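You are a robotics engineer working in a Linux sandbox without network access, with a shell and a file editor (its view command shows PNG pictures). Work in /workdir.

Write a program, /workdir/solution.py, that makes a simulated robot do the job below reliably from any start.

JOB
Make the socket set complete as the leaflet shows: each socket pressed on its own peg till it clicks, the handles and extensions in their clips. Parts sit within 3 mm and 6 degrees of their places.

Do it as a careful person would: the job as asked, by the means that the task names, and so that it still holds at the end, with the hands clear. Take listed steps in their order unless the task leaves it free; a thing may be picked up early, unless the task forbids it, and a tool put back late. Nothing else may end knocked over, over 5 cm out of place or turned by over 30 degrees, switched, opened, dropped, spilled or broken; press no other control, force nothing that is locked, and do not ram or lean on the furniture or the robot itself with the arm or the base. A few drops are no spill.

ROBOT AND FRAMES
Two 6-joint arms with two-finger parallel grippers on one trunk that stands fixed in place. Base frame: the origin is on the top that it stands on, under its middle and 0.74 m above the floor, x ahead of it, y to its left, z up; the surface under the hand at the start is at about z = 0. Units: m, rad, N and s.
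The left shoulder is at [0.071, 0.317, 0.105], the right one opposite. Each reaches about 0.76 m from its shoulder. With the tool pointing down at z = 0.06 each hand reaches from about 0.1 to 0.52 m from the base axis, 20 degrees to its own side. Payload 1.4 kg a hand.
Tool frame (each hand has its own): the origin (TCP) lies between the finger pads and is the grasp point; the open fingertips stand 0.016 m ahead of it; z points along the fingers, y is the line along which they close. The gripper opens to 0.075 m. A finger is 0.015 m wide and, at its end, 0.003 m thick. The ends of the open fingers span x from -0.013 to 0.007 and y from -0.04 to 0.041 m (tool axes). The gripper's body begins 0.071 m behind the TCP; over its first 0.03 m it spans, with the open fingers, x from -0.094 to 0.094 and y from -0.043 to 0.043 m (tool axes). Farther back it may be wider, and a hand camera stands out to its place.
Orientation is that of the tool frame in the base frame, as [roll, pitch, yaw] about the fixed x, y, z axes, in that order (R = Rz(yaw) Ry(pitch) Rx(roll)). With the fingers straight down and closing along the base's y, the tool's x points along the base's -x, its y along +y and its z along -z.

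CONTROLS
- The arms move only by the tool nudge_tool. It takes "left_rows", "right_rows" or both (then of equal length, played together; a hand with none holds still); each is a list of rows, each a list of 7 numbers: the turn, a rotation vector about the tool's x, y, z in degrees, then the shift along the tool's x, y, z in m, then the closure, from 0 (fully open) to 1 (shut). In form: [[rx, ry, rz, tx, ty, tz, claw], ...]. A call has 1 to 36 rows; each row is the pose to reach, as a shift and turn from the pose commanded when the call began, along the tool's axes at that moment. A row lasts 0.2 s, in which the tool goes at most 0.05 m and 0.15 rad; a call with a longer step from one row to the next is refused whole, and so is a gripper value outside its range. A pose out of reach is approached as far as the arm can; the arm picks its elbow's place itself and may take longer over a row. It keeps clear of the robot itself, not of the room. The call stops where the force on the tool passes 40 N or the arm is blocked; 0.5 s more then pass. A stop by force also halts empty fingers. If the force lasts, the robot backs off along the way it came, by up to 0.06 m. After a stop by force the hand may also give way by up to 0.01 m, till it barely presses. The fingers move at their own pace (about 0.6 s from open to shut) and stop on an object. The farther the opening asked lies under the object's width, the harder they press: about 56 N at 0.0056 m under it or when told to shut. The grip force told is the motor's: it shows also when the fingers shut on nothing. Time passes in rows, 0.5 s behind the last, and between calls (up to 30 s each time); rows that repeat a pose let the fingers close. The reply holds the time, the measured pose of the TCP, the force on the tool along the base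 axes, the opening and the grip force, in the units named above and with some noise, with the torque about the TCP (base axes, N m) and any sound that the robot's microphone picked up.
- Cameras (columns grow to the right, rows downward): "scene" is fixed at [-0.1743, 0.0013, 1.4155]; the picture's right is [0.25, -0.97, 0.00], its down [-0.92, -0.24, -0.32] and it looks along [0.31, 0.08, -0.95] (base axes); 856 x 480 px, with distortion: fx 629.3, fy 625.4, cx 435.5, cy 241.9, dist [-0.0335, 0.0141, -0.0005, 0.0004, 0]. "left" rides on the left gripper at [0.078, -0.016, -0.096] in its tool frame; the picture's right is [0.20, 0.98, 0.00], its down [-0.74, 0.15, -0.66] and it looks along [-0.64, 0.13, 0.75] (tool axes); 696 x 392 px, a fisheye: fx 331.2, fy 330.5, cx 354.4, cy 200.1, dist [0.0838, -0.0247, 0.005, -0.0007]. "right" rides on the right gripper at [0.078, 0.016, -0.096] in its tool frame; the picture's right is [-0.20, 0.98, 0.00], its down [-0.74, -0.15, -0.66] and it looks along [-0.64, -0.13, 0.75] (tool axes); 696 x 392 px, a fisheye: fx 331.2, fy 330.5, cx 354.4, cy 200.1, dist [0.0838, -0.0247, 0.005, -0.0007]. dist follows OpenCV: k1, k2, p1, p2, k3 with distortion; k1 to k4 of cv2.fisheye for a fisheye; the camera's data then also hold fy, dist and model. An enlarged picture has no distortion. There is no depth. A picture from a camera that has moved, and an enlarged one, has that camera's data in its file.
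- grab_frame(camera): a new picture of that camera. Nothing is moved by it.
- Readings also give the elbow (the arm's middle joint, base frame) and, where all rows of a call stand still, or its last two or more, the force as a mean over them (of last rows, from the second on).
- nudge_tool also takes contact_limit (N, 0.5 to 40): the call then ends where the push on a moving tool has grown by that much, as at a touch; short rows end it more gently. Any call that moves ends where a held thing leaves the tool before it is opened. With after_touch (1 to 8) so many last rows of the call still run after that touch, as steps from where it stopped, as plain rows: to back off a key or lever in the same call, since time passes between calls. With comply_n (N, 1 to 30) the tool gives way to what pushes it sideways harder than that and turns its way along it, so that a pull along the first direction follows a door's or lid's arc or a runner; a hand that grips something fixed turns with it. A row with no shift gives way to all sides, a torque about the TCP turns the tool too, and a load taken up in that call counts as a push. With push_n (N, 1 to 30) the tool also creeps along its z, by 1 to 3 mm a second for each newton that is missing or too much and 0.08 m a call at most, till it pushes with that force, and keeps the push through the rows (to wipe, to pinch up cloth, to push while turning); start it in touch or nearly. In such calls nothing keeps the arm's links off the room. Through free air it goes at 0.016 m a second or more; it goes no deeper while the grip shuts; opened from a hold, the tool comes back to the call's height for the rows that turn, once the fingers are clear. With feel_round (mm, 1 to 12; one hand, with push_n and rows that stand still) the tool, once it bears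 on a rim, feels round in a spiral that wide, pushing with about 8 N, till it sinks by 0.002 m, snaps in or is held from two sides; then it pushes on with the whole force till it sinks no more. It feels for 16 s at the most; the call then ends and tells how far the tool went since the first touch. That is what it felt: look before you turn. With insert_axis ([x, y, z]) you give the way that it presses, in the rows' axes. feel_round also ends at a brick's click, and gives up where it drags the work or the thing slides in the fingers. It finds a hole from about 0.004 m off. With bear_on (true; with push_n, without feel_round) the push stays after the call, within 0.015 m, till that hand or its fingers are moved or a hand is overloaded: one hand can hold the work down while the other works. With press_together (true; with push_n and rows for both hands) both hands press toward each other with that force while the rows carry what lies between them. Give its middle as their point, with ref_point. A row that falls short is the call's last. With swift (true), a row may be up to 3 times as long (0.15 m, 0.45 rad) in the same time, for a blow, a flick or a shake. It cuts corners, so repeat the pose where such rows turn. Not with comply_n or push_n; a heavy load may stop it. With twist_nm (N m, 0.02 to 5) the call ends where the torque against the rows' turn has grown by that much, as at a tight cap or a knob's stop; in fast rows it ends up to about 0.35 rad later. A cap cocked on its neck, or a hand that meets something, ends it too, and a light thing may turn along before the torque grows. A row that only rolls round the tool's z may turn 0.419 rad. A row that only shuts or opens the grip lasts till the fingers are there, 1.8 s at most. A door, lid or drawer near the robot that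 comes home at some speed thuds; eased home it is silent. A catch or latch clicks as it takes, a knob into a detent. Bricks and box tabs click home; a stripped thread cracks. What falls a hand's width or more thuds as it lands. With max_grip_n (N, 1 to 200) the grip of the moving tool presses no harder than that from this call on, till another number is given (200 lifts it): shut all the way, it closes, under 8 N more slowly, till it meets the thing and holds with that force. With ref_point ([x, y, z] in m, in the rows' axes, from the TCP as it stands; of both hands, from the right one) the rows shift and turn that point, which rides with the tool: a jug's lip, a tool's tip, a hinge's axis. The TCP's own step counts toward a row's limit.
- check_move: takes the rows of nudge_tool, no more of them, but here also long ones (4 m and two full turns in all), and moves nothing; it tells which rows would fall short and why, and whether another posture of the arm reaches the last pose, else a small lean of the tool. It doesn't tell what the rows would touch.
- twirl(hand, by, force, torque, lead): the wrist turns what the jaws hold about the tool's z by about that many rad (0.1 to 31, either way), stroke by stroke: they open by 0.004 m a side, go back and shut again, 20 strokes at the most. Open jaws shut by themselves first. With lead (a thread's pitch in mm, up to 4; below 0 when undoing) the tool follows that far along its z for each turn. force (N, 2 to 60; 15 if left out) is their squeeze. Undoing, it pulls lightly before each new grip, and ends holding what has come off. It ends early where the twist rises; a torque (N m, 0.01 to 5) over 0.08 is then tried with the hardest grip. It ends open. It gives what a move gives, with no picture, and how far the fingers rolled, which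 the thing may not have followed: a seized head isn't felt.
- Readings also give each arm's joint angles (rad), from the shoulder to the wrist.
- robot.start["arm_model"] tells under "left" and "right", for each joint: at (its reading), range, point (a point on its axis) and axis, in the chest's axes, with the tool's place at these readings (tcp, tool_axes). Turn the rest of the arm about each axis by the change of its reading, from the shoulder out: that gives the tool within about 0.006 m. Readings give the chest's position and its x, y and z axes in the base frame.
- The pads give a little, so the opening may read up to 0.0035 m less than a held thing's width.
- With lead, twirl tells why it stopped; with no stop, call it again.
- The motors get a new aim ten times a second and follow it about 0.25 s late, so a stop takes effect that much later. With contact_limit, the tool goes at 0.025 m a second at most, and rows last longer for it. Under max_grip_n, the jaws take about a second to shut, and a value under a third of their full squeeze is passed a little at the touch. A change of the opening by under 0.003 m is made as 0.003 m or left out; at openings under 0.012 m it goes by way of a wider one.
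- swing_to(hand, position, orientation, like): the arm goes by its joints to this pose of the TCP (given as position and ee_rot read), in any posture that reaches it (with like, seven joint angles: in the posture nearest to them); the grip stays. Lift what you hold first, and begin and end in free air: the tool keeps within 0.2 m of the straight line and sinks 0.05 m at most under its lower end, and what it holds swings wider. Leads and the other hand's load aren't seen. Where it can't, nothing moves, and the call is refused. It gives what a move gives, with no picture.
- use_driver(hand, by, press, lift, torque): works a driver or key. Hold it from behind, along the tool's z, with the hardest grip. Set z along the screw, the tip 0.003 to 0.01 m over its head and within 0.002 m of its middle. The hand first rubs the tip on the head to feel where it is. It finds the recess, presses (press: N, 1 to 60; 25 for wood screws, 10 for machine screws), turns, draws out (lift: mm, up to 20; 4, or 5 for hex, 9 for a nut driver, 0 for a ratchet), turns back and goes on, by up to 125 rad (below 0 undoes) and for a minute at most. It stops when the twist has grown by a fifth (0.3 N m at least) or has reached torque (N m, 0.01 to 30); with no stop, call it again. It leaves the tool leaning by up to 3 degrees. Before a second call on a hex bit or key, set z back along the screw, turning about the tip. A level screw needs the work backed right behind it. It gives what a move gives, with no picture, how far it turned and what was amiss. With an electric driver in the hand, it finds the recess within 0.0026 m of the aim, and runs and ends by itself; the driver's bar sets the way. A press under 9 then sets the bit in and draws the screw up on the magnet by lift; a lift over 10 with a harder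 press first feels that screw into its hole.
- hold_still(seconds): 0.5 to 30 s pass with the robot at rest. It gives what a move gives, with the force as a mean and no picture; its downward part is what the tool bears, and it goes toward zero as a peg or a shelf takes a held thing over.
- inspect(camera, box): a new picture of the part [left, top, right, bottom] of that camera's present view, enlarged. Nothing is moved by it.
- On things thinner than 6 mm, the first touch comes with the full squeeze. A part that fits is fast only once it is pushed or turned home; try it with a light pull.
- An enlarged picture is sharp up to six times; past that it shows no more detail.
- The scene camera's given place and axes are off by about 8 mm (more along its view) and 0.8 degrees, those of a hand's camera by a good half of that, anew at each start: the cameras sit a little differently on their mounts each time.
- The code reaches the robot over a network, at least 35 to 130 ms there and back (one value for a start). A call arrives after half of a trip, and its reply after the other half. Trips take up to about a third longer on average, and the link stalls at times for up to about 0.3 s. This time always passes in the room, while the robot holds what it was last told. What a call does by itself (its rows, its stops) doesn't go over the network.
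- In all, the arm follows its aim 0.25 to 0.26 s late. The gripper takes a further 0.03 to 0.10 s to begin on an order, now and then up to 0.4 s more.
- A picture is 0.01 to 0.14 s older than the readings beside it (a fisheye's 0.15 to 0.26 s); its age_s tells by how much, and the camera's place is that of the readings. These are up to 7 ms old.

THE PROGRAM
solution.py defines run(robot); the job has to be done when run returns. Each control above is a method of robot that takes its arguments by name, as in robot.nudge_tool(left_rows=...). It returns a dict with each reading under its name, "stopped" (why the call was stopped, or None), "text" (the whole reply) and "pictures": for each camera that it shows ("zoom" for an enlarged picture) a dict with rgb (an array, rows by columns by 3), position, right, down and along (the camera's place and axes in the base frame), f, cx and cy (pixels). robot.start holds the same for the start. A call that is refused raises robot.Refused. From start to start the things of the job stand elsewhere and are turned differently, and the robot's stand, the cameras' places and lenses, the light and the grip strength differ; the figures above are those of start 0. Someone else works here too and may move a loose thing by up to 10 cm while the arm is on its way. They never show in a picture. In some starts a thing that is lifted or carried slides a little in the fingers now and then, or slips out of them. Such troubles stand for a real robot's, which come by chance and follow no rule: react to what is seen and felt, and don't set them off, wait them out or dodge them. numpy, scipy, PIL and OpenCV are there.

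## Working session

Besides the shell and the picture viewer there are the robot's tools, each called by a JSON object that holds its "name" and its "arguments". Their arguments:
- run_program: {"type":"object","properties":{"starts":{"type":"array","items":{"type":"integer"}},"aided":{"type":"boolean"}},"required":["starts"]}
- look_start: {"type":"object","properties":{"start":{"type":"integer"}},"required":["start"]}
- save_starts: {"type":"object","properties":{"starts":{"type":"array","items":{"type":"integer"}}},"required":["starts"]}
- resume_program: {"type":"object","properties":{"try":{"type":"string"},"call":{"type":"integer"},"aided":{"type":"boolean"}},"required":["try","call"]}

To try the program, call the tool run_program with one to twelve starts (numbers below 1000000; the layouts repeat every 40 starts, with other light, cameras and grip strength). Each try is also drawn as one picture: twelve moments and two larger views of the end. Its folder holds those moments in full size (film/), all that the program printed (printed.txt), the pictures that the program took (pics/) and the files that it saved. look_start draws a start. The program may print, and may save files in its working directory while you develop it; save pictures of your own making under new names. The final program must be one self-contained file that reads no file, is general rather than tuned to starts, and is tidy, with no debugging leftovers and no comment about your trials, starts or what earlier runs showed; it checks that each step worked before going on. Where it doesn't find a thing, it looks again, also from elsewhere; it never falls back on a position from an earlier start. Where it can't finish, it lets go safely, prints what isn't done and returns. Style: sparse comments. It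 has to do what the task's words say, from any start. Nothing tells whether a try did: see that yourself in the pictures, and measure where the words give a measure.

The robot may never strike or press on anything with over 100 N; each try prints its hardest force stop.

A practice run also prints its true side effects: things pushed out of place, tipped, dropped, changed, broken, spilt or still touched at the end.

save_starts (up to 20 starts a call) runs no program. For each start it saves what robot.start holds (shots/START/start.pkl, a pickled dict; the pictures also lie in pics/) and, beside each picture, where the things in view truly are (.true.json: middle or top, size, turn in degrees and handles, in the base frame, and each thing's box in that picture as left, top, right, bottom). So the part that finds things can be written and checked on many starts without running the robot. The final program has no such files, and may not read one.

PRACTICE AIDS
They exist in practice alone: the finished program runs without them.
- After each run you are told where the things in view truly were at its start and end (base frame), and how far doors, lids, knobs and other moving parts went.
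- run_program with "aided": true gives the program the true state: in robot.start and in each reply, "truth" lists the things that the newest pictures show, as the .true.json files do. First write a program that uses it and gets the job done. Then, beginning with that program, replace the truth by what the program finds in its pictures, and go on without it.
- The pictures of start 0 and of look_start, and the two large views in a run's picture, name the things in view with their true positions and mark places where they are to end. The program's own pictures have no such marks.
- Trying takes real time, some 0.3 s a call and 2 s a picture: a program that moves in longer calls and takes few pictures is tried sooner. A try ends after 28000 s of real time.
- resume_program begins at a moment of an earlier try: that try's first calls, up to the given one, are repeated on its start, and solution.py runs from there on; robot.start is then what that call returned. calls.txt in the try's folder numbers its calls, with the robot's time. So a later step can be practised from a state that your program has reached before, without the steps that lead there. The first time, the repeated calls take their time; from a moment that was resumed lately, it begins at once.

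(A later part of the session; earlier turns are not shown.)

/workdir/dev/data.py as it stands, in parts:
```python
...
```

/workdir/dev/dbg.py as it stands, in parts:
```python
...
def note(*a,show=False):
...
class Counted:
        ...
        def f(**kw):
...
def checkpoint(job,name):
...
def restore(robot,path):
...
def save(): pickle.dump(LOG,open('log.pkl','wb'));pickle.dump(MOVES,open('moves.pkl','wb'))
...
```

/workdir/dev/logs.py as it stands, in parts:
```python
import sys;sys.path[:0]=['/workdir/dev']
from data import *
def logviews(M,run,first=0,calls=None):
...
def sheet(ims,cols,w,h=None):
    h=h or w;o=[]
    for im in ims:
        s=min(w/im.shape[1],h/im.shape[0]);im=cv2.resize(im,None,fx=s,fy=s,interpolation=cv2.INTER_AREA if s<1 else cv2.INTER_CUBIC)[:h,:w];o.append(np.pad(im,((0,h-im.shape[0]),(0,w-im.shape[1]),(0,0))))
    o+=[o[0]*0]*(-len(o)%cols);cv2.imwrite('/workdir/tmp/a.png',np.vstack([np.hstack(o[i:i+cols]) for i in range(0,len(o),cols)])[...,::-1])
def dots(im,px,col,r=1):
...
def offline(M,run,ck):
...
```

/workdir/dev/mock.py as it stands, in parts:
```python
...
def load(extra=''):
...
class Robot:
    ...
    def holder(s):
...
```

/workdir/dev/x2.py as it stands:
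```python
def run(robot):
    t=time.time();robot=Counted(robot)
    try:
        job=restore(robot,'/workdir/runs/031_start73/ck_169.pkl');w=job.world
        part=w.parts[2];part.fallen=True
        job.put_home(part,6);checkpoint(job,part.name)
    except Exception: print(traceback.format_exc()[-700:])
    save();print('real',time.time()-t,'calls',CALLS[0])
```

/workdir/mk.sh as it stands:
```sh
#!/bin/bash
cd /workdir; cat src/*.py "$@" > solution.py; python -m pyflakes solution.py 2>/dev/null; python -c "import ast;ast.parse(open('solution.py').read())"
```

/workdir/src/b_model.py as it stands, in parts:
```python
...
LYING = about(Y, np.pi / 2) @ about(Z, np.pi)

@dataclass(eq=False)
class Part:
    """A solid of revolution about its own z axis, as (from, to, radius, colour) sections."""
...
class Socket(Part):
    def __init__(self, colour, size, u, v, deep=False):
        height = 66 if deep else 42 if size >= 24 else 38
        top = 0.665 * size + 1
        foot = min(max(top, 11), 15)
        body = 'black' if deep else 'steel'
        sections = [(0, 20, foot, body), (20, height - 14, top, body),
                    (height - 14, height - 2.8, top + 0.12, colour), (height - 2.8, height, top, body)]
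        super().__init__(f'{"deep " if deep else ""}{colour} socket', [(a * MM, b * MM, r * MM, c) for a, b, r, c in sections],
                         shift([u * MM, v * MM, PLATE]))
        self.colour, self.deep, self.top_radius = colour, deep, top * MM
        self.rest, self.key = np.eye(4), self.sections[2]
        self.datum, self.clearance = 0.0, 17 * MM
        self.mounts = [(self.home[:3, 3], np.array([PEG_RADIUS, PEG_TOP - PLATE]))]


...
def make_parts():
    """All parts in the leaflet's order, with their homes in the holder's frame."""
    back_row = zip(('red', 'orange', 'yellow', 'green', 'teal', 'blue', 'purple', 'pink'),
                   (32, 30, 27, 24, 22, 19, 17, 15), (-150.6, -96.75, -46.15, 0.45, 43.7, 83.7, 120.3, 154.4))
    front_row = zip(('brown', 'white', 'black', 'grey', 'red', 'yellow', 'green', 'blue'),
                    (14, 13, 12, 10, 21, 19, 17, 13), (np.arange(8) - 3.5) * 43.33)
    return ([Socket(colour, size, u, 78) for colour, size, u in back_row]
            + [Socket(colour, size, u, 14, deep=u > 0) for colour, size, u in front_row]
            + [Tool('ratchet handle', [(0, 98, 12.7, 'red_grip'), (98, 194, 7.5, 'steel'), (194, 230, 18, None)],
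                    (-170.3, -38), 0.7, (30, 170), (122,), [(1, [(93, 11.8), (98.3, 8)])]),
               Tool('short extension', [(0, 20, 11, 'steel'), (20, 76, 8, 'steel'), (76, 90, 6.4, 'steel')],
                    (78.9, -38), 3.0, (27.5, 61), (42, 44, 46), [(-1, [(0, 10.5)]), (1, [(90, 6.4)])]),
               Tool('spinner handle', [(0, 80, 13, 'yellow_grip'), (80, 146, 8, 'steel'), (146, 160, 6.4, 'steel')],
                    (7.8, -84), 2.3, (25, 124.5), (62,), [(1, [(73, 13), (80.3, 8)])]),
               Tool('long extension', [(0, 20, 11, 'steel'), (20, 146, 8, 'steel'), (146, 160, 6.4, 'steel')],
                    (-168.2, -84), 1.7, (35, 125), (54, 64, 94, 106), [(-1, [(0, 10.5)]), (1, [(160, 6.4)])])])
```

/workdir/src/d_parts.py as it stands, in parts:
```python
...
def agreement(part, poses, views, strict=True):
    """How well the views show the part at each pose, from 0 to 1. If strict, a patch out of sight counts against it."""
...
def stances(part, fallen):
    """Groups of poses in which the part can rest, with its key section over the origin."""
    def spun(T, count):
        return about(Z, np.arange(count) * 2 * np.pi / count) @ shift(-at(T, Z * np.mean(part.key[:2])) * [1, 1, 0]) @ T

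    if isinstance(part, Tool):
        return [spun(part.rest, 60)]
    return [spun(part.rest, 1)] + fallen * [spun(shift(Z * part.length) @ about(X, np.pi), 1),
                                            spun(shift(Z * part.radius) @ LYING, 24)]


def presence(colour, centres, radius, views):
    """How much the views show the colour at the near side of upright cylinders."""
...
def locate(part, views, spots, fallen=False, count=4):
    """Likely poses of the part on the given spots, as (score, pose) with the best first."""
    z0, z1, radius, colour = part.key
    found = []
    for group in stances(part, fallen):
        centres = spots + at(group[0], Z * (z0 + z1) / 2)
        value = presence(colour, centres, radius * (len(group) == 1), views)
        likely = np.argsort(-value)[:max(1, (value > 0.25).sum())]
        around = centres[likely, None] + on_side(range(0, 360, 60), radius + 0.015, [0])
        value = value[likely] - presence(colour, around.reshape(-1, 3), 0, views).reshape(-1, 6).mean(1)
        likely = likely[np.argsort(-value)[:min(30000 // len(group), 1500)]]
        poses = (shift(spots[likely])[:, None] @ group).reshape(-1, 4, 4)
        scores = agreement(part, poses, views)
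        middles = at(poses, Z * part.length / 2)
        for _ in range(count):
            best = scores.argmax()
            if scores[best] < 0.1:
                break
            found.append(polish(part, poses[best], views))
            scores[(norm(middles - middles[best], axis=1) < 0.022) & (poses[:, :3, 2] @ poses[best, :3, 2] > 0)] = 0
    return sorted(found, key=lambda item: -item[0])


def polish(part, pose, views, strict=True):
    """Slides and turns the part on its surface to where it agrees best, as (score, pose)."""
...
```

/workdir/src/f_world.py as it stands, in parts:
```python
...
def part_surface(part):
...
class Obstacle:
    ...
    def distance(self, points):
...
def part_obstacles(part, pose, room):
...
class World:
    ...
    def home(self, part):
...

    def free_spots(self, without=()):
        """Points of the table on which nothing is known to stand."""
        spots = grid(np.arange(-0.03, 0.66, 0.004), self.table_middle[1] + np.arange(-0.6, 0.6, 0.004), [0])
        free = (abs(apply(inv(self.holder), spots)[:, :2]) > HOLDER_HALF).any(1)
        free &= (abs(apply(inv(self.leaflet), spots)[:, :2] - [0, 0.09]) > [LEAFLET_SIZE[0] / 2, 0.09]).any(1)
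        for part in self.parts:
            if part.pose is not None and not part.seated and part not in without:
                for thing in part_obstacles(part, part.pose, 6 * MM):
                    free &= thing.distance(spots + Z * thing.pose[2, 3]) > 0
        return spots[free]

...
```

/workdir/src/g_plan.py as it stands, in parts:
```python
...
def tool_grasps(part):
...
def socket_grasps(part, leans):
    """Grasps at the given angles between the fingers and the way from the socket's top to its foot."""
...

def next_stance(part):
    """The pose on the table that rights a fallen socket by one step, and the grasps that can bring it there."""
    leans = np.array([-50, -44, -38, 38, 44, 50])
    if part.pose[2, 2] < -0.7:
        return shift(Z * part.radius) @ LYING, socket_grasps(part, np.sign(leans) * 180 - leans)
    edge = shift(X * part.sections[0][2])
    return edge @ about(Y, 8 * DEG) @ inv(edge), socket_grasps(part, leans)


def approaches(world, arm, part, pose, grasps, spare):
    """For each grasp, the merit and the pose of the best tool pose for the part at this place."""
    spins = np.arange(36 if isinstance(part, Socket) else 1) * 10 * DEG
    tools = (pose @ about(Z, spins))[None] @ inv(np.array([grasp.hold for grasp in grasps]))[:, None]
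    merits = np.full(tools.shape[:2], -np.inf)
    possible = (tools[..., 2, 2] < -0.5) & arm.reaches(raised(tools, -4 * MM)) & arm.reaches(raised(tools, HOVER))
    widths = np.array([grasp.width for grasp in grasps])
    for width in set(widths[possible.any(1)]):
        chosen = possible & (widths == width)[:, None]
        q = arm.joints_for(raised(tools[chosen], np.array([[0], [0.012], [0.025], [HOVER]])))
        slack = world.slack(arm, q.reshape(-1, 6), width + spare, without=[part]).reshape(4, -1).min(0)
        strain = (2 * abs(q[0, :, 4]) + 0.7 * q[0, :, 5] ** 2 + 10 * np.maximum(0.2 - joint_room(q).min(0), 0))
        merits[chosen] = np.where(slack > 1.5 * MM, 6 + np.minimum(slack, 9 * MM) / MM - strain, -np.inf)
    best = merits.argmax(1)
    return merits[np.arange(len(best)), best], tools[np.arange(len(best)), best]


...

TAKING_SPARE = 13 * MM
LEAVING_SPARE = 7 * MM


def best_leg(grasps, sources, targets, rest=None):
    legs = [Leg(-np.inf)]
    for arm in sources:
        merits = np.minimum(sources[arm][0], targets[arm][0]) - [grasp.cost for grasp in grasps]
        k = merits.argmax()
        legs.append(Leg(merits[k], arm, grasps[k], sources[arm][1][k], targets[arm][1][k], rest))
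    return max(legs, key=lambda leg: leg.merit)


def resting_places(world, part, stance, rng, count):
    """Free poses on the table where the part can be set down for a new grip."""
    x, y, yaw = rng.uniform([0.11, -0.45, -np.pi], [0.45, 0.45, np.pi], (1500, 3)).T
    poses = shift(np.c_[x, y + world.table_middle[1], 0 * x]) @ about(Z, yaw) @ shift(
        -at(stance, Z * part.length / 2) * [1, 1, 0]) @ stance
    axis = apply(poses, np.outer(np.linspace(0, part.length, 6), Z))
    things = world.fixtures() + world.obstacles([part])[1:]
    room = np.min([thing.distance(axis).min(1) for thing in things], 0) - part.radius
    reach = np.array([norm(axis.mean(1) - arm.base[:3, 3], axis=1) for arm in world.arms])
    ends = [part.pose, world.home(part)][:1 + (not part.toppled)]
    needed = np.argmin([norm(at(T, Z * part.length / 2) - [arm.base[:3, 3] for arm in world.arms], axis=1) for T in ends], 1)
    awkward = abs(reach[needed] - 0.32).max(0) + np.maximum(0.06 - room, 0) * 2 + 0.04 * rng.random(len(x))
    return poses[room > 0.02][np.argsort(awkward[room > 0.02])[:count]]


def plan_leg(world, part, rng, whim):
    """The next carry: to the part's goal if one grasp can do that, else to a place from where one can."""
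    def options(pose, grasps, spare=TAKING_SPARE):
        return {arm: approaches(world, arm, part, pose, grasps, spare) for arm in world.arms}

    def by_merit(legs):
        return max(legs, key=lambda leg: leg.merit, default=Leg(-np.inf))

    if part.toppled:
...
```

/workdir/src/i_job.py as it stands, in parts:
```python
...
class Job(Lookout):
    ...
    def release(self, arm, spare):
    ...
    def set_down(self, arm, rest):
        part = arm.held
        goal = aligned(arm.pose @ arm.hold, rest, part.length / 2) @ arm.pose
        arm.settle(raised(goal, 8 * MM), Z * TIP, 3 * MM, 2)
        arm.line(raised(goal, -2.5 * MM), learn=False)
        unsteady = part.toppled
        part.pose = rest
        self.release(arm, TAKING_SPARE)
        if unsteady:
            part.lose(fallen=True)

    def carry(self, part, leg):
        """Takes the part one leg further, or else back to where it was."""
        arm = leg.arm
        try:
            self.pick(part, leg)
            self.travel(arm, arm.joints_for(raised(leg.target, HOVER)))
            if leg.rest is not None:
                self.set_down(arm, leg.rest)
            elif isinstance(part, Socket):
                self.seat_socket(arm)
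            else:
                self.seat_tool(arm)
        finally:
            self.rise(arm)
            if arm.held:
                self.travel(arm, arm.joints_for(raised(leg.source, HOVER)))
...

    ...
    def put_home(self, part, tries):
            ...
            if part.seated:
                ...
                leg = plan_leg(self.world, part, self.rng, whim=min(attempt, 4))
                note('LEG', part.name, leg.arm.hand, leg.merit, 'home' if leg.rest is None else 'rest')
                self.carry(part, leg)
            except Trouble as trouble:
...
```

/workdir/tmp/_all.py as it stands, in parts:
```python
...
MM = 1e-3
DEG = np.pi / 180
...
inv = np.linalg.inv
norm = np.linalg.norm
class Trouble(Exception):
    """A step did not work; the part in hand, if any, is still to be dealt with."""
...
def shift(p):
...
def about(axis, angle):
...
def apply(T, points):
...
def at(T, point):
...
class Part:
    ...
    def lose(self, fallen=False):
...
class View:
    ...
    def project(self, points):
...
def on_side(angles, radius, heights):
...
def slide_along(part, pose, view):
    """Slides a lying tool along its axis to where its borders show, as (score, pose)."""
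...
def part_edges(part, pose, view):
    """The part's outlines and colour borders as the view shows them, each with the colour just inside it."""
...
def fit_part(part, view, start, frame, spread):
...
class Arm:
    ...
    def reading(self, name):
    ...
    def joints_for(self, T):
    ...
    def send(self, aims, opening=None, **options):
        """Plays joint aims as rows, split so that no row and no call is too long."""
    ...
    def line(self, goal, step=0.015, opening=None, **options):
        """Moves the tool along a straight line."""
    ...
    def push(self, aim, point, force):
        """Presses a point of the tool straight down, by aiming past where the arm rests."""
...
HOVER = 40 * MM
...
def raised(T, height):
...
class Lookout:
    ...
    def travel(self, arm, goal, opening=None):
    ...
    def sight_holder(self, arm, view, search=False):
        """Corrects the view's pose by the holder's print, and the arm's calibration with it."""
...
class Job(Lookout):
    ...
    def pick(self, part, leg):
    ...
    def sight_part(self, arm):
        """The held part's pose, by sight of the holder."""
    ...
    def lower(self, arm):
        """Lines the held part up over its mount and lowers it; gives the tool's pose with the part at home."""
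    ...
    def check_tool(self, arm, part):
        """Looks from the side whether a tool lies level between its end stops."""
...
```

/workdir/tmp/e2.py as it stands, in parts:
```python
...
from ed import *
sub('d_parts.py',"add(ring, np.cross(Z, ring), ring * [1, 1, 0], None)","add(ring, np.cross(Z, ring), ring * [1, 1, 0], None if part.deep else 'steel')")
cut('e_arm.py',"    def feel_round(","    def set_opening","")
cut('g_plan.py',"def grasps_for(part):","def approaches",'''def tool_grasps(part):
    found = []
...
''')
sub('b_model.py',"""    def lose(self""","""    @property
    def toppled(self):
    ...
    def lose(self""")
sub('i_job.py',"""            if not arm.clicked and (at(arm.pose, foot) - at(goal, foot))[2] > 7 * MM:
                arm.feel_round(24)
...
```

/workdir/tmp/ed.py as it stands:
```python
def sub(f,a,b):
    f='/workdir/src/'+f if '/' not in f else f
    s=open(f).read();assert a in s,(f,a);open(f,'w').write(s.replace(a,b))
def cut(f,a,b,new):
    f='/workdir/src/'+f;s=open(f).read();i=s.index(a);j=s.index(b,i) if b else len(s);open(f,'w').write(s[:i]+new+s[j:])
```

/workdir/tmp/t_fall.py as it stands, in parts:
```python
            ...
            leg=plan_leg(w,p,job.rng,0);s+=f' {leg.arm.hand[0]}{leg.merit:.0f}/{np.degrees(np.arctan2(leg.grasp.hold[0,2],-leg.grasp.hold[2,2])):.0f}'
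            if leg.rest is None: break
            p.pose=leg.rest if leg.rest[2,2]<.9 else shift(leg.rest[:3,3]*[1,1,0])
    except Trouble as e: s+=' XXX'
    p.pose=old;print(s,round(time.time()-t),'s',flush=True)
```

```bash
cd /workdir && cat > tmp/e3.py <<'EOF'
import sys;sys.path[:0]=['/workdir/tmp']
from ed import *
cut('g_plan.py',"def next_stance(part):","def approaches",'''def present_stance(part):
    """The part's present way of resting on the table, and the grasps for moving it so."""
    if isinstance(part, Tool):
        return part.rest, tool_grasps(part)
    if not part.toppled:
        return part.rest, socket_grasps(part, [-24, -12, 0, 10, 20, 30, 40])
    if part.pose[2, 2] < -0.7:
        return part.upside_down, socket_grasps(part, [-170, -160, 170])
    return part.on_its_side, socket_grasps(part, [-110, -90, -70, 70, 90, 110])


def next_stance(part):
    """The way of resting that rights a toppled socket by one step, and the grasps for turning it so."""
    leans = np.array([-50, -44, -38, 38, 44, 50])
    if part.pose[2, 2] < -0.7:
        return part.on_its_side, socket_grasps(part, np.sign(leans) * 180 - leans)
    edge = shift(X * part.sections[0][2])
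    return edge @ about(Y, 8 * DEG) @ inv(edge), socket_grasps(part, leans)


''')
sub('b_model.py',"""        self.datum, self.clearance = 0.0, 17 * MM
""","""        self.on_its_side, self.upside_down = shift(Z * self.radius) @ LYING, shift(Z * self.length) @ about(X, np.pi)
        self.datum, self.clearance = 0.0, 17 * MM
""")
sub('d_parts.py',"""[spun(shift(Z * part.length) @ about(X, np.pi), 1),
                                            spun(shift(Z * part.radius) @ LYING, 24)]""","[spun(part.upside_down, 1), spun(part.on_its_side, 24)]")
cut('g_plan.py',"@dataclass\nclass Leg:","def resting_places",'''TAKING_SPARE = 13 * MM
LEAVING_SPARE = 7 * MM


def options(world, part, pose, grasps, spare=TAKING_SPARE):
    return {arm: approaches(world, arm, part, pose, grasps, spare) for arm in world.arms}


@dataclass
class Leg:
    """One carry of a part by one arm."""
    merit: float = -np.inf
    part: Part = None
    arm: Arm = None
    grasp: Grasp = None
    source: np.ndarray = None
    target: np.ndarray = None
    rest: np.ndarray = None  # the part's pose at the end, if that is not its home


def best_of(legs):
    return max([Leg(), *legs], key=lambda leg: leg.merit)


def best_leg(part, grasps, sources, targets, rest=None):
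    legs = []
    for arm in sources:
        merits = np.minimum(sources[arm][0], targets[arm][0]) - [grasp.cost for grasp in grasps]
        k = merits.argmax()
        legs.append(Leg(merits[k], part, arm, grasps[k], sources[arm][1][k], targets[arm][1][k], rest))
    return best_of(legs)


''')
cut('g_plan.py',"def plan_leg",None,'''def plan_shift(world, part, rng, worth, to_beat=-np.inf):
    """The best carry to a free place on the table; worth tells how good a place is to go on from."""
    stance, grasps = present_stance(part)
    sources = options(world, part, part.pose, grasps)
    best = Leg()
    if best_leg(part, grasps, sources, sources).merit > to_beat:
        for tried, pose in enumerate(resting_places(world, part, stance, rng, 40)):
            leg = best_leg(part, grasps, sources, options(world, part, pose, grasps), pose)
            if leg.merit > best.merit:
                leg.merit = min(leg.merit, worth(pose))
                best = best_of([best, leg])
            if best.merit > 10 - 0.25 * tried:
                break
    return best if best.merit > to_beat else Leg()


def plan_leg(world, part, rng, whim):
    """The next carry: of the part to its goal, else to a better place to go on from, else of a neighbour out of its way."""
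    if part.toppled:
        stance, grasps = next_stance(part)
        goals = [(pose, options(world, part, pose, grasps)) for pose in resting_places(world, part, stance, rng, 24)]
    else:
        grasps = present_stance(part)[1]
        goals = [(None, options(world, part, world.home(part), grasps, LEAVING_SPARE))]
    for grasp in grasps:
        grasp.cost += whim * rng.random()

    def onward(pose):
        sources = options(world, part, pose, grasps)
        return best_of(best_leg(part, grasps, sources, targets, rest) for rest, targets in goals)

    best = onward(part.pose)
    if best.merit < 6:
        best = best_of([best, plan_shift(world, part, rng, lambda pose: onward(pose).merit, best.merit + 3)])
    for neighbour in world.neighbours(part, 0.07):
        if best.part is None:
            best = plan_shift(world, neighbour, rng, lambda pose: 100 * norm(pose[:3, 3] - part.middle))
    if best.part is None:
        raise Trouble(f'no way to carry the {part.name} home')
    return best
''')
sub('f_world.py',"""    def free_spots(""","""    def neighbours(self, part, reach):
        \"\"\"The loose parts within reach of this one, nearest first.\"\"\"
        surface = apply(part.pose, part_surface(part))
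        gap = {other: min(thing.distance(surface).min() for thing in part_obstacles(other, other.pose, 0))
               for other in self.parts if other is not part and other.pose is not None and not other.seated}
        return sorted((other for other in gap if gap[other] < reach), key=gap.get)

    def free_spots(""")
sub('i_job.py',"""    def carry(self, part, leg):
        \"\"\"Takes the part one leg further, or else back to where it was.\"\"\"
        arm = leg.arm
""","""    def carry(self, leg):
        \"\"\"Takes a part one leg further, or else back to where it was.\"\"\"
        part, arm = leg.part, leg.arm
""")
sub('i_job.py',"self.carry(part, leg)","self.carry(leg)")
sub('i_job.py',"note('LEG', part.name,","note('LEG', leg.part.name,")
sub('tmp/t_fall.py',"            if leg.rest is None: break\n            p.pose=leg","            if leg.rest is None: break\n            if leg.part is not p: s+='(other)';leg.part.pose=leg.rest;continue\n            p.pose=leg")
EOF
python tmp/e3.py; sed -i 's/job.put_home(part,6)/job.put_home(part,10)/' dev/x1.py dev/x2.py; ./mk.sh dev/dbg.py dev/x2.py
```

```text
(no output)
```

{"name": "resume_program", "arguments": {"try": "031_start73", "call": 169, "aided": true}}

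```text
start 73: the program ran to its end; ended at 1038 s after 398 calls; force stops 0; side effects: none; picture: runs/033_start73/film.png
truly, at the start (base frame, m): socket holder middle [0.267, 0.081, 0.018], turned -85.0 degrees; ratchet handle middle [0.305, 0.546, 0.017], turned 2.0 degrees; short extension middle [0.426, -0.207, 0.01], turned -97.0 degrees; long extension middle [0.312, -0.335, 0.009], turned 0.0 degrees; spinner handle middle [0.483, 0.327, 0.013], turned -108.0 degrees; red-banded socket middle [0.154, 0.337, 0.021], turned -78.0 degrees; orange-banded socket middle [0.115, -0.16, 0.021], turned 26.0 degrees; yellow-banded socket middle [0.221, 0.313, 0.021], turned 80.0 degrees; green-banded socket middle [0.281, -0.234, 0.021], turned 95.0 degrees; teal-banded socket middle [0.453, 0.485, 0.019], turned -106.0 degrees; blue-banded socket middle [0.178, -0.164, 0.019], turned -95.0 degrees; purple-banded socket middle [0.24, 0.48, 0.019], turned -5.0 degrees; pink-banded socket middle [0.371, -0.164, 0.019], turned 126.0 degrees; brown-banded socket middle [0.309, 0.415, 0.019], turned -20.0 degrees; white-banded socket middle [0.181, -0.256, 0.019], turned -55.0 degrees; black-banded socket middle [0.196, 0.447, 0.019], turned 127.0 degrees
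truly, at the end (base frame, m): socket holder middle [0.267, 0.081, 0.018], turned -85.0 degrees; ratchet handle middle [0.305, 0.546, 0.017], turned 2.0 degrees; long extension middle [0.312, -0.335, 0.009], turned 0.0 degrees; spinner handle middle [0.483, 0.327, 0.013], turned -108.0 degrees; red-banded socket middle [0.331, 0.238, 0.033], turned -143.0 degrees; orange-banded socket middle [0.336, 0.185, 0.034], turned 42.0 degrees; yellow-banded socket middle [0.341, 0.134, 0.033], turned -172.0 degrees; green-banded socket middle [0.281, -0.234, 0.021], turned 95.0 degrees; teal-banded socket middle [0.453, 0.485, 0.019], turned -106.0 degrees; blue-banded socket middle [0.178, -0.164, 0.019], turned -95.0 degrees; purple-banded socket middle [0.24, 0.48, 0.019], turned -5.0 degrees; pink-banded socket middle [0.371, -0.164, 0.019], turned 126.0 degrees; brown-banded socket middle [0.309, 0.415, 0.019], turned -20.0 degrees; white-banded socket middle [0.181, -0.256, 0.019], turned -55.0 degrees; black-banded socket middle [0.196, 0.447, 0.019], turned 127.0 degrees; grey-banded socket middle [0.275, -0.281, 0.019], turned 99.0 degrees
TROUBLE the yellow socket is not to be found
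TROUBLE the yellow socket is no longer where it was
TROUBLE the yellow socket is no longer where it was
real 331.37462878227234 calls 567
```

```bash
cd /workdir && cat > nt.sh <<'EOF'
#!/bin/bash
# nt.sh RUN [pattern-to-drop]
grep -v " in \[\|holder\|CHECK${2:+\|$2}" /workdir/runs/$1*/notes.txt | cut -c1-150 | sed 's/\.0\b//g; s/, /,/g; s/  */ /g'
EOF
chmod +x nt.sh; ./nt.sh 033 | head -60
```

```text
169 LEG deep red socket left 14.61 rest
172 spot deep red socket 0.49 0 [1.2,-0.7,0]
172 VS est [-271.3,36.5,-12]
175 width left -0.83 [-0.6,0.1,-0.4] [-0,-170,-0]
181 LEG yellow socket left 8.44 rest
183 spot yellow socket 0.82 0 [-1.3,-1.9,0]
183 VS est [-176.6,-53.3,-13.9] true [-176.6,-53.5,-14] tilt 90 yaw 49
186 width left -1.45 [-0.9,-0,0.7] [0,-90,0]
208 identify yellow socket [4,2.5]
235 identify yellow socket [3.1,1.7,1.6]
329 identify yellow socket [3.3,2.7,1.1]
329 TROUBLE the yellow socket is not to be found
343 identify yellow socket [3.4,2.9,1.6]
368 identify yellow socket [5.9,4.5,1.5]
368 LEG yellow socket right 9.44 rest
370 spot yellow socket 0.09 0 [1.9,3.8,0]
370 TROUBLE the yellow socket is no longer where it was
384 identify yellow socket [3.3,2]
409 identify yellow socket [3.7,3.5,1.6]
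502 identify yellow socket [4.9,1.6,1.5]
502 LEG yellow socket right 7.39 rest
506 spot yellow socket 0.39 0 [2.4,-2.7,0]
506 VS est [113,-241.6,-13.9] true [111.4,-238.3,-15] tilt 90 yaw -12
509 width right -0.91 [-0.3,-0.2,-0.4] [0,130,0]
531 identify yellow socket [8.1,2.7,2.6,2.2,1.8]
531 LEG yellow socket right 11.28 home
533 spot yellow socket 0.02 0 [-8.6,-8.6,0]
533 TROUBLE the yellow socket is no longer where it was
545 identify yellow socket [7.9,2.3,2.1,1.7,1.6]
545 LEG yellow socket right 13.42 home
547 spot yellow socket 0.62 0 [3.7,0.1,0]
547 VS est [333.5,-35.8,-12] true [332.7,-37.8,-12] tilt 0 yaw 132
550 width right -1.61 [0.4,-0.9,-0.1] [-0,-150,-0]
553 hold 93 0.88 [0.2,0.6,-0.1] [2.3,-0.5,-2.3]
555 VS est [1.5,-1.5,23.6] true [-0.2,0.3,24] tilt 1 yaw -172
562 down [-1.7,-1.6,4.2] [1.7,4.7,6]
563 TEXT nudge_tool heard: snap
563 push 10 [-1.9,-0.8,-3.4] [-1.5,-0.3,16.6]
567 VS est [-0,-0,0] true [-0.2,0.3,0] tilt 0 yaw -172
```

```bash
cd /workdir && cat > tmp/m9.py <<'EOF'
import sys;sys.path[:0]=['/workdir/dev']
from logs import *
M=load();from _all import *
run,name,a,b=sys.argv[1],sys.argv[2],int(sys.argv[3]),int(sys.argv[4]);ims=[];p=part(M,name)
for v in logviews(M,run):
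    t=next((t for t in v.truth if t['name'] in(name,name.replace(' socket','-banded socket'))),None)
    if not a<=v.call<=b or t is None or v.zoom: continue
    H=next((t for t in v.truth if 'holder' in t['name']),None) or H
    c=at(v.holder@inv(shift(np.array(H['centre'])*[1,1,0])@about(Z,H['yaw']*DEG)),t['centre']);x,y=v.project(c[None])[0].astype(int)
    print(v.call,t['centre'],t['tilt'],t['yaw'],end='; ')
    im=np.pad(v.rgb,((100,100),(100,100),(0,0)))[max(y,0):y+200,max(x,0):x+200].copy()
    if im.size: cv2.putText(im,str(v.call),(5,15),0,.5,(255,255,0),1);ims.append(im)
sheet(ims[:15],5,270)
EOF
python tmp/m9.py 033_start73 'yellow socket' 190 236; python tmp/m9.py 033_start73 'yellow socket' 500 548 >tmp/o.txt; cat tmp/o.txt; python tmp/m9.py 033_start73 'yellow socket' 190 236 >/dev/null
```

```text
195 [0.113, 0.002, 0.018] 90 -12.0; 197 [0.113, 0.002, 0.018] 90 -12.0; 199 [0.113, 0.002, 0.018] 90 -12.0; 201 [0.113, 0.002, 0.018] 90 -12.0; 206 [0.113, 0.002, 0.018] 90 -12.0; 208 [0.113, 0.002, 0.018] 90 -12.0; 210 [0.113, 0.002, 0.018] 90 -12.0; 212 [0.113, 0.002, 0.018] 90 -12.0; 214 [0.113, 0.002, 0.018] 90 -12.0; 216 [0.113, 0.002, 0.018] 90 -12.0; 218 [0.113, 0.002, 0.018] 90 -12.0; 220 [0.113, 0.002, 0.018] 90 -12.0; 223 [0.113, 0.002, 0.018] 90 -12.0; 227 [0.113, 0.002, 0.018] 90 -12.0; 229 [0.113, 0.002, 0.018] 90 -12.0; 231 [0.113, 0.002, 0.018] 90 -12.0; 233 [0.113, 0.002, 0.018] 90 -12.0; 235 [0.113, 0.002, 0.018] 90 -12.0; 506 [0.113, 0.002, 0.018] 90 -12.0; 519 [0.349, -0.274, 0.021] 0 135.0; 521 [0.349, -0.274, 0.021] 0 135.0; 523 [0.349, -0.274, 0.021] 0 135.0; 525 [0.349, -0.274, 0.021] 0 135.0; 527 [0.349, -0.274, 0.021] 0 135.0; 529 [0.349, -0.274, 0.021] 0 135.0; 531 [0.349, -0.274, 0.021] 0 135.0; 533 [0.332, -0.201, 0.021] 0 132.0; 535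 [0.332, -0.201, 0.021] 0 132.0; 537 [0.332, -0.201, 0.021] 0 132.0; 539 [0.332, -0.201, 0.021] 0 132.0; 541 [0.332, -0.201, 0.021] 0 132.0; 543 [0.332, -0.201, 0.021] 0 132.0; 545 [0.332, -0.201, 0.021] 0 132.0; 547 [0.332, -0.201, 0.021] 0 132.0; 
```

View /workdir/tmp/a.png

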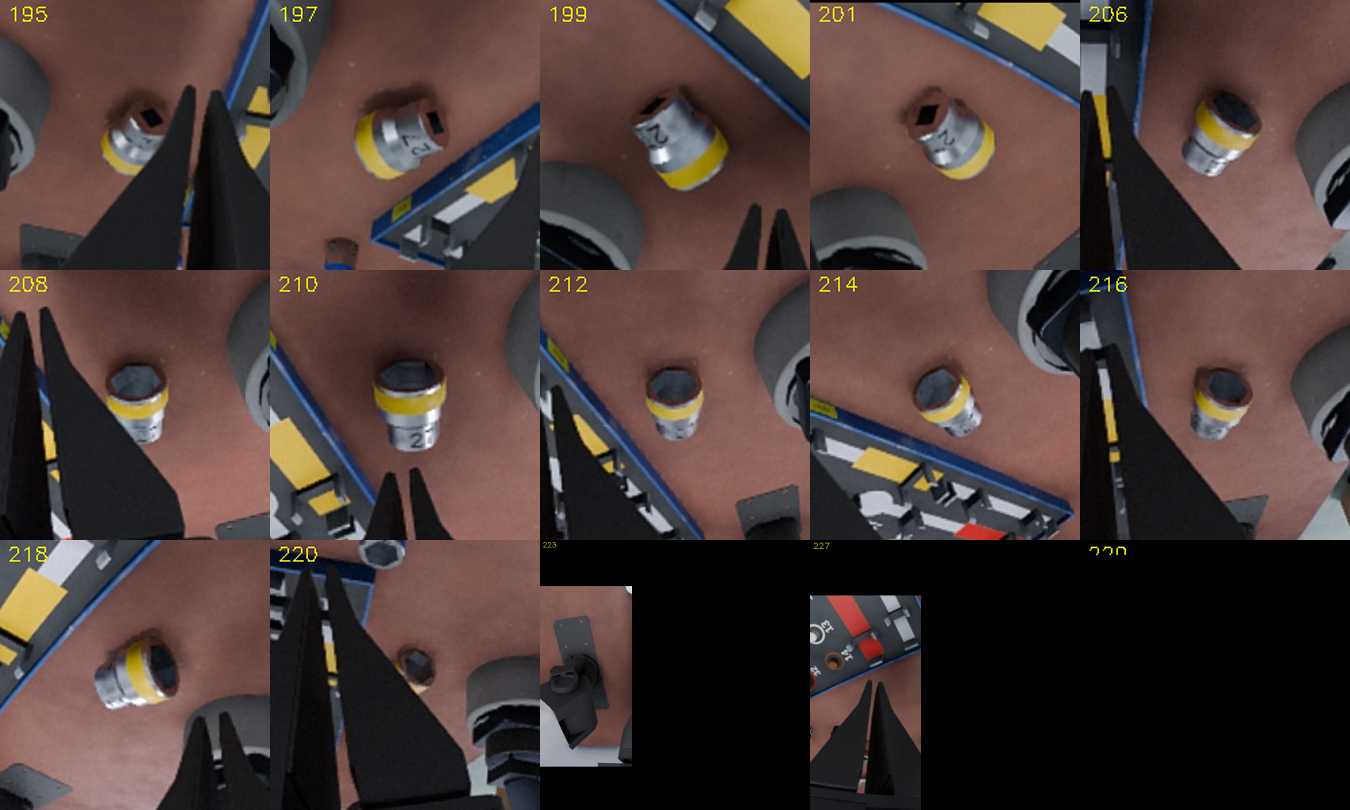

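```bash
cd /workdir && cat > tmp/t_f3.py <<'EOF'
import sys,time;sys.path[:0]=['/workdir/dev']
from logs import *
M=load();from _all import *
job=offline(M,'031_start73',169);w=job.world;p=w.parts[2]
V=[v for v in logviews(M,'033_start73') if 193<v.call<=208];t=next(t for t in V[0].truth if t['name'].startswith('yellow-b'))
H=next(t for t in V[0].truth if 'holder' in t['name']);c=at(w.holder@inv(shift(np.array(H['centre'])*[1,1,0])@about(Z,H['yaw']*DEG)),t['centre'])
P=shift(c*[1,1,0])@about(Z,np.arange(24)*15*DEG)@shift(-at(p.on_its_side,Z*p.length/2)*[1,1,0])@p.on_its_side
s=agreement(p,P,V);sc,T=polish(p,P[s.argmax()],V);print(sc,np.round(at(T,Z*.021)-c,4),[round(agreement(p,T[None],[v])[0],2) for v in V])
p.pose=None;sp=w.free_spots();sp=sp[norm((sp-c)[:,:2],axis=1)<.15];t0=time.time()
print([(round(f[0],2),np.round(at(f[1],Z*.021)-c,3).tolist(),round(f[1][2,2])) for f in locate(p,V,sp,True,2)],time.time()-t0)
EOF
python tmp/t_f3.py
python - <<'EOF'
import sys;sys.path[:0]=['/workdir/tmp']
from ed import *
sub('d_parts.py',"""        centres = spots + at(group[0], Z * (z0 + z1) / 2)
        value = presence(colour, centres, radius * (len(group) == 1), views)
""","""        lying = len(group) > 1
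        centres = spots + at(group[0], Z * (z0 + z1) / 2) + Z * radius * (lying and isinstance(part, Socket))
        value = presence(colour, centres, radius * (not lying), views)
""")
EOF
python tmp/t_f3.py
```

```text
0.7050095501124551 [ 0.0006 -0.0006  0.0011] [np.float64(0.36), np.float64(0.59), np.float64(0.83), np.float64(0.57), np.float64(0.44), np.float64(0.48)]
[(np.float64(0.33), [0.007, -0.003, 0.001], 0)] 0.2893037796020508
0.7050095501124551 [ 0.0006 -0.0006  0.0011] [np.float64(0.36), np.float64(0.59), np.float64(0.83), np.float64(0.57), np.float64(0.44), np.float64(0.48)]
[(np.float64(0.71), [0.0, -0.0, 0.001], 0), (np.float64(0.19), [-0.001, -0.005, 0.001], 0)] 0.3125896453857422
```

```bash
cd /workdir && python - <<'EOF'
import sys;sys.path[:0]=['/workdir/tmp']
from ed import *
sub('i_job.py',"""        unsteady = part.toppled
        part.pose = rest
        self.release(arm, TAKING_SPARE)
        if unsteady:
            part.lose(fallen=True)
""","""        part.pose = shift(rest[:3, 3] * [1, 1, 0]) if rest[2, 2] > 0.7 else rest
        self.release(arm, TAKING_SPARE)
""")
EOF
cat > tmp/m10.py <<'EOF'
import sys;sys.path[:0]=['/workdir/dev']
from logs import *
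M=load();from _all import *
run=sys.argv[1];ims=[];names=['ratchet handle','short extension','spinner handle','long extension']
job=offline(M,run,sys.argv[3]);w=job.world
for v,name in zip(logviews(M,run,calls=[int(c) for c in sys.argv[2].split(',')]),names):
    arm=job.arms[v.hand=='right'];p=next(q for q in w.parts if q.name==name);M.note=lambda *a,**k:0
    for q in w.parts:q.pose=v.parts[q.name][0]
    job.sight_holder(arm,v);T=w.home(p)
    f=fit_part(p,v,T,T@shift(Z*p.datum),[3*MM,.3*MM,3*MM,.002,.04,.001])
    print(name,f.inliers,round(f.share,2),np.round((apply(inv(T)@f.pose,[Z*0,Z*p.length])-[Z*0,Z*p.length])/MM,1).tolist(),round(agreement(p,T[None],[v],False)[0],2),slide_along(p,T,v)[0].round(2),np.round((inv(T)@slide_along(p,T,v)[1])[2,3]/MM,1))
    im=cv2.resize(v.rgb,None,fx=2,fy=2,interpolation=cv2.INTER_CUBIC);px=v.project(apply(f.pose,part_edges(p,f.pose,v)[0]))*2+.5;dots(im,px,(255,0,255),1)
    a,b=np.maximum(px.min(0)-40,0).astype(int),(px.max(0)+40).astype(int);ims.append(im[a[1]:b[1],a[0]:b[0]])
sheet(ims,2,690,330)
EOF
python tmp/m10.py 031_start73 513,533,556,589 589
```

```text
ratchet handle 197 0.7 [[2.1, -0.1, 0.6], [-2.8, -0.0, 0.5]] 0.67 0.8 -1.5
short extension 60 0.54 [[-0.5, -0.0, -1.6], [-0.3, 0.0, -1.6]] 0.63 0.38 -1.5
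spinner handle 129 0.63 [[0.2, 0.0, 1.0], [0.2, -0.0, 1.0]] 0.67 0.64 3.0
long extension 145 0.78 [[-2.2, -0.0, -0.2], [0.1, -0.0, -0.2]] 0.64 0.53 1.0
```

View /workdir/tmp/a.png

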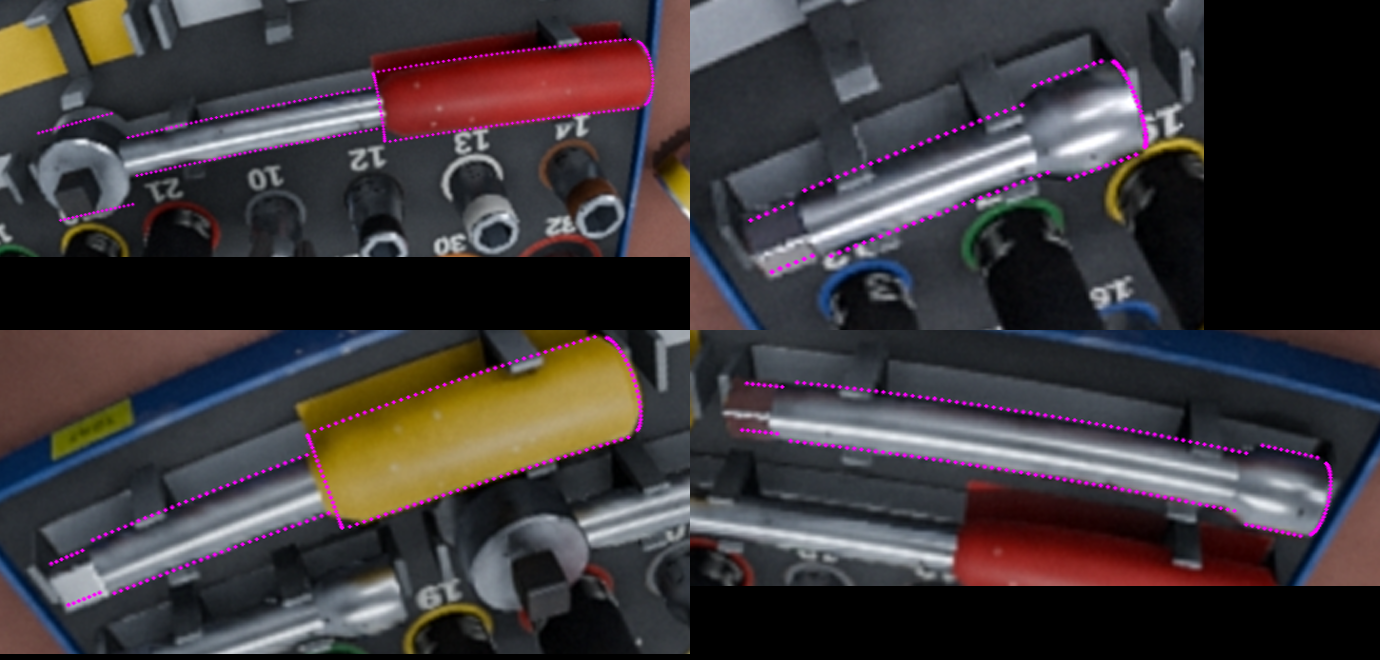

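```bash
cd /workdir && cat > tmp/m11.py <<'EOF'
import sys;sys.path[:0]=['/workdir/dev']
from logs import *
M=load();from _all import *
ims=[]
for run,c,name in(('031_start73',537,'spinner handle'),('031_start73',545,'spinner handle'),('031_start73',496,'ratchet handle')):
    v=logviews(M,run,calls=[c])[0];p=part(M,name);T=v.tool@v.hold if v.held else v.parts[name][0]
    if not v.held: T=slide_along(p,polish(p,T,[v],False)[1],v)[1]
    im=cv2.resize(v.rgb,None,fx=4,fy=4,interpolation=cv2.INTER_CUBIC)
    for z,r in p.borders[0][1]: px=v.project(apply(T,on_side(range(-60,61,15),r,[z])))*4+1.5;dots(im,px,(255,0,255),2)
    x,y=px.mean(0).astype(int);ims.append(im[max(y-220,0):y+220,max(x-220,0):x+220])
sheet(ims,3,440)
EOF
python tmp/m11.py
```

```text
(no output)
```

View /workdir/tmp/a.png

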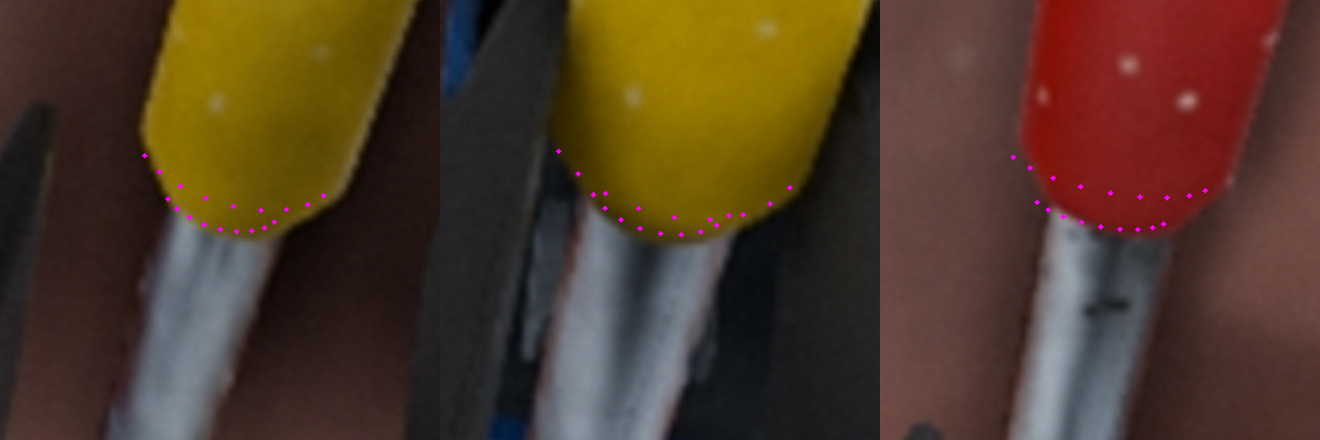

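```bash
cd /workdir && python - <<'EOF'
import sys;sys.path[:0]=['/workdir/tmp']
from ed import *
sub('b_model.py',"(7.8, -84), 2.3, (25, 124.5), (62,), [(1, [(73, 13), (80.3, 8)])]","(7.8, -84), 0.0, (25, 124.5), (62,), [(1, [(77, 13), (84, 8)])]")
EOF
cat > dev/x2.py <<'EOF'
def run(robot):
    t=time.time();robot=Counted(robot)
    try:
        job=restore(robot,'/workdir/runs/031_start73/ck_494.pkl');w=job.world
        for k,part in enumerate(w.parts[16:]):
            while True:
                leg=plan_leg(w,part,job.rng,0)
                if leg.rest is None: break
                job.carry(leg)
            arm=leg.arm;job.pick(part,leg);job.travel(arm,arm.joints_for(raised(leg.target,HOVER)));home=part.home
            for off in (4,-4,8*(-1)**k,-8*(-1)**k):
                part.home=home@shift(Z*off*MM);goal=job.lower(arm);part.home=home;aim=arm.aim;pt=at(arm.hold,Z*part.datum)
                arm.push(aim,pt,7);note('OFF',off,(at(arm.pose,pt)-at(goal,pt))/MM,arm.reading('ft_force'));arm.send([aim]*2);job.sight_part(arm)
                if off!=-8*(-1)**k: arm.line(raised(goal,HOVER))
            part.pose=w.home(part);job.release(arm,LEAVING_SPARE);job.check_tool(arm,part);checkpoint(job,'')
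    except Exception: print(traceback.format_exc()[-700:])
    save();print('real',time.time()-t,'calls',CALLS[0])
EOF
./mk.sh dev/dbg.py dev/x2.py
```

```text
(no output)
```

{"name": "resume_program", "arguments": {"try": "031_start73", "call": 494, "aided": true}}

```text
start 73: the program ran to its end; ended at 1194 s after 234 calls; force stops 0; side effects: none; picture: runs/034_start73/film.png
truly, at the start (base frame, m): socket holder middle [0.267, 0.081, 0.018], turned -85.0 degrees; ratchet handle middle [0.305, 0.546, 0.017], turned 2.0 degrees; short extension middle [0.426, -0.207, 0.01], turned -97.0 degrees; long extension middle [0.312, -0.335, 0.009], turned 0.0 degrees; spinner handle middle [0.483, 0.327, 0.013], turned -108.0 degrees; red-banded socket middle [0.154, 0.337, 0.021], turned -78.0 degrees; orange-banded socket middle [0.115, -0.16, 0.021], turned 26.0 degrees; yellow-banded socket middle [0.221, 0.313, 0.021], turned 80.0 degrees; green-banded socket middle [0.281, -0.234, 0.021], turned 95.0 degrees; teal-banded socket middle [0.453, 0.485, 0.019], turned -106.0 degrees; blue-banded socket middle [0.178, -0.164, 0.019], turned -95.0 degrees; purple-banded socket middle [0.24, 0.48, 0.019], turned -5.0 degrees; pink-banded socket middle [0.371, -0.164, 0.019], turned 126.0 degrees; brown-banded socket middle [0.309, 0.415, 0.019], turned -20.0 degrees; white-banded socket middle [0.181, -0.256, 0.019], turned -55.0 degrees; black-banded socket middle [0.196, 0.447, 0.019], turned 127.0 degrees
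truly, at the end (base frame, m): socket holder middle [0.267, 0.081, 0.018], turned -85.0 degrees; ratchet handle middle [0.225, 0.138, 0.052], turned -83.0 degrees; short extension middle [0.241, -0.054, 0.037], turned -85.0 degrees; long extension middle [0.176, 0.154, 0.033], turned -84.0 degrees; spinner handle middle [0.191, -0.009, 0.035], turned -85.0 degrees; red-banded socket middle [0.331, 0.238, 0.033], turned -143.0 degrees; orange-banded socket middle [0.336, 0.185, 0.033], turned 42.0 degrees; yellow-banded socket middle [0.271, 0.304, 0.019], turned 49.0 degrees; green-banded socket middle [0.345, 0.087, 0.033], turned 70.0 degrees; teal-banded socket middle [0.3, 0.035, 0.028], turned 71.0 degrees; blue-banded socket middle [0.352, 0.004, 0.031], turned -41.0 degrees; purple-banded socket middle [0.356, -0.032, 0.031], turned -121.0 degrees; pink-banded socket middle [0.36, -0.067, 0.032], turned -177.0 degrees; brown-banded socket middle [0.267, 0.233, 0.031], turned -66.0 degrees; white-banded socket middle [0.271, 0.191, 0.031], turned 24.0 degrees; black-banded socket middle [0.275, 0.147, 0.031], turned 53.0 degrees
real 205.32608366012573 calls 728
```

```bash
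cd /workdir && ./nt.sh 034 'down\|width' | cut -c1-90 | head -80
```

```text
497 spot ratchet handle 0.75 0.85 [-0.6,-3.1,0]
497 VS est [-406.1,118,-19.2] true [-404.6,116.4,-13.5] tilt 1 yaw 2
504 VS est [5.9,0.6,19.3] true [5.9,0.8,27.5] tilt 2 yaw -85
512 OFF 4 [1.9,0.5,14.1] [1.4,-2.5,27.1]
514 VS est [6.8,4.3,17.3] true [6.2,4.2,25.5] tilt 1 yaw -85
517 VS est [-3.4,-6.7,15] true [-2.7,-5.8,23.5] tilt 5 yaw -85
525 OFF -4 [-3.9,2.4,13.9] [-0.6,-4.3,24.9]
527 VS est [-6.7,-2.9,13.2] true [-7.5,-2.7,21.5] tilt 6 yaw -84
530 VS est [-2.3,0.6,18.7] true [-3.1,1.3,26.5] tilt 6 yaw -84
539 OFF 8 [0.7,0.9,18.1] [0.5,0.5,4.4]
541 VS est [5.7,0.9,18.3] true [4.9,1.3,26.5] tilt 5 yaw -84
544 VS est [5.4,5.6,14.7] true [4.3,6,22.5] tilt 6 yaw -84
552 OFF -8 [6.4,-1.6,12.2] [0.3,-0.5,23.9]
554 VS est [-5.3,7.8,11.4] true [-6.5,8.3,21.5] tilt 14 yaw -84
558 VS est [-0,-0,0] true [-5.1,1.1,21.5] tilt 16 yaw -83
562 spot short extension 0.83 0.83 [0,0.2,0.1]
562 VS est [177.4,170.1,-21.8] true [176.9,171.3,-20.5] tilt 15 yaw -97
569 VS est [2.1,1.9,18.6] true [1.6,3.6,20.5] tilt 14 yaw -85
572 OFF 4 [-1.4,2.7,-2] [0.8,2,11.6]
574 VS est [0.9,-0.9,-1.5] true [1.3,-0.1,0.5] tilt 14 yaw -85
577 VS est [0.1,-1.7,20.2] true [-0.8,-0.5,21.5] tilt 15 yaw -85
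582 OFF -4 [-1.3,-1.8,0.6] [1.7,2.3,15.8]
584 VS est [-4.2,-0.8,1.7] true [-3.7,0.4,3.5] tilt 16 yaw -85
587 VS est [1.2,0,20.1] true [1.4,1.6,22.5] tilt 16 yaw -85
590 OFF -8 [-1.2,-1.6,5.3] [1.2,0.2,16.4]
592 VS est [-8.1,-0.2,6.4] true [-7.7,0.7,8.5] tilt 16 yaw -85
595 VS est [2.1,-2.8,16.9] true [2.2,-0.8,18.5] tilt 16 yaw -84
601 OFF 8 [-0.8,-0.4,9.9] [0,0.6,19.5]
603 VS est [7.8,0.7,10.4] true [8.4,1.3,12.5] tilt 17 yaw -85
607 VS est [0,-0,0] true [7.3,0.4,6.5] tilt 3 yaw -85
611 spot spinner handle 0.73 0.73 [0.3,0.3,0.3]
611 VS est [-312.1,322,-20.4] true [-314,320.6,-17.5] tilt 15 yaw -108
620 VS est [2.9,3.5,14.2] true [1.6,4.6,18.5] tilt 74 yaw -85
624 OFF 4 [0.5,0.8,-1.9] [0.9,-1.9,13.1]
626 VS est [3.7,0.4,-0.8] true [3.2,-0.3,2.5] tilt 74 yaw -84
629 VS est [-2.9,0.7,18] true [-3.8,0.7,23.5] tilt 75 yaw -85
633 OFF -4 [-1.1,0.6,1] [2,-2.3,13.6]
635 VS est [-4.6,-1.3,2.7] true [-4.9,-1.5,4.5] tilt 75 yaw -83
638 VS est [1.1,-0.1,18.5] true [0.3,0.3,20.5] tilt 75 yaw -84
644 OFF 8 [-0.3,-0.1,-1] [-1.4,0.3,9.9]
646 VS est [8.4,0.1,-0.9] true [7.3,0.4,2.5] tilt 75 yaw -84
649 VS est [1.4,-0.7,18] true [1.2,-0.4,24.5] tilt 75 yaw -85
652 OFF -8 [0.8,-0.2,0.7] [1.7,-2.9,13.7]
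654 VS est [-7.3,0.8,2.8] true [-7.8,0.7,5.5] tilt 75 yaw -85
658 VS est [-0,-0,0] true [-7.8,0.7,5.5] tilt 75 yaw -85
662 spot long extension 0.8 0.78 [0.7,-0.1,0.1]
662 VS est [508,92.5,-21.8] true [506.5,92.6,-21.5] tilt 15 yaw 0
675 spot long extension 0.81 0.79 [-2.3,-3.3,-0]
675 VS est [334,-37.3,-21.9] true [333.7,-35.9,-20.5] tilt 13 yaw -45
682 VS est [0.6,-2.3,14.3] true [-0.6,-1.9,15.5] tilt 14 yaw -85
689 OFF 4 [-0.8,-3.6,1.5] [-1.9,-0.4,12.8]
691 VS est [5.6,-0.6,2.1] true [6.6,-0.2,2.5] tilt 14 yaw -85
694 VS est [4,-1.1,17.1] true [3.6,0.4,17.5] tilt 14 yaw -86
702 OFF -4 [-1.2,-4.5,-2.6] [2,4.4,15.3]
704 VS est [-1,-1.7,-1.4] true [-0.5,-0.6,0.5] tilt 15 yaw -85
707 VS est [-1.5,-0,22.9] true [-1.5,0.2,24.5] tilt 14 yaw -85
711 OFF -8 [0.2,3.1,0.4] [0.3,4.8,14.8]
713 VS est [-11.5,-0.8,1.7] true [-11.6,-0.6,4.5] tilt 15 yaw -85
716 VS est [0.8,-3.2,19.1] true [1.4,-2.5,19.5] tilt 15 yaw -84
722 OFF 8 [-0.9,1.5,3] [-0.1,1.3,13.5]
724 VS est [6.3,0.1,2.2] true [6.6,0.8,2.5] tilt 15 yaw -84
728 VS est [0,0,0] true [7.5,-0.3,2.5] tilt 5 yaw -84
```

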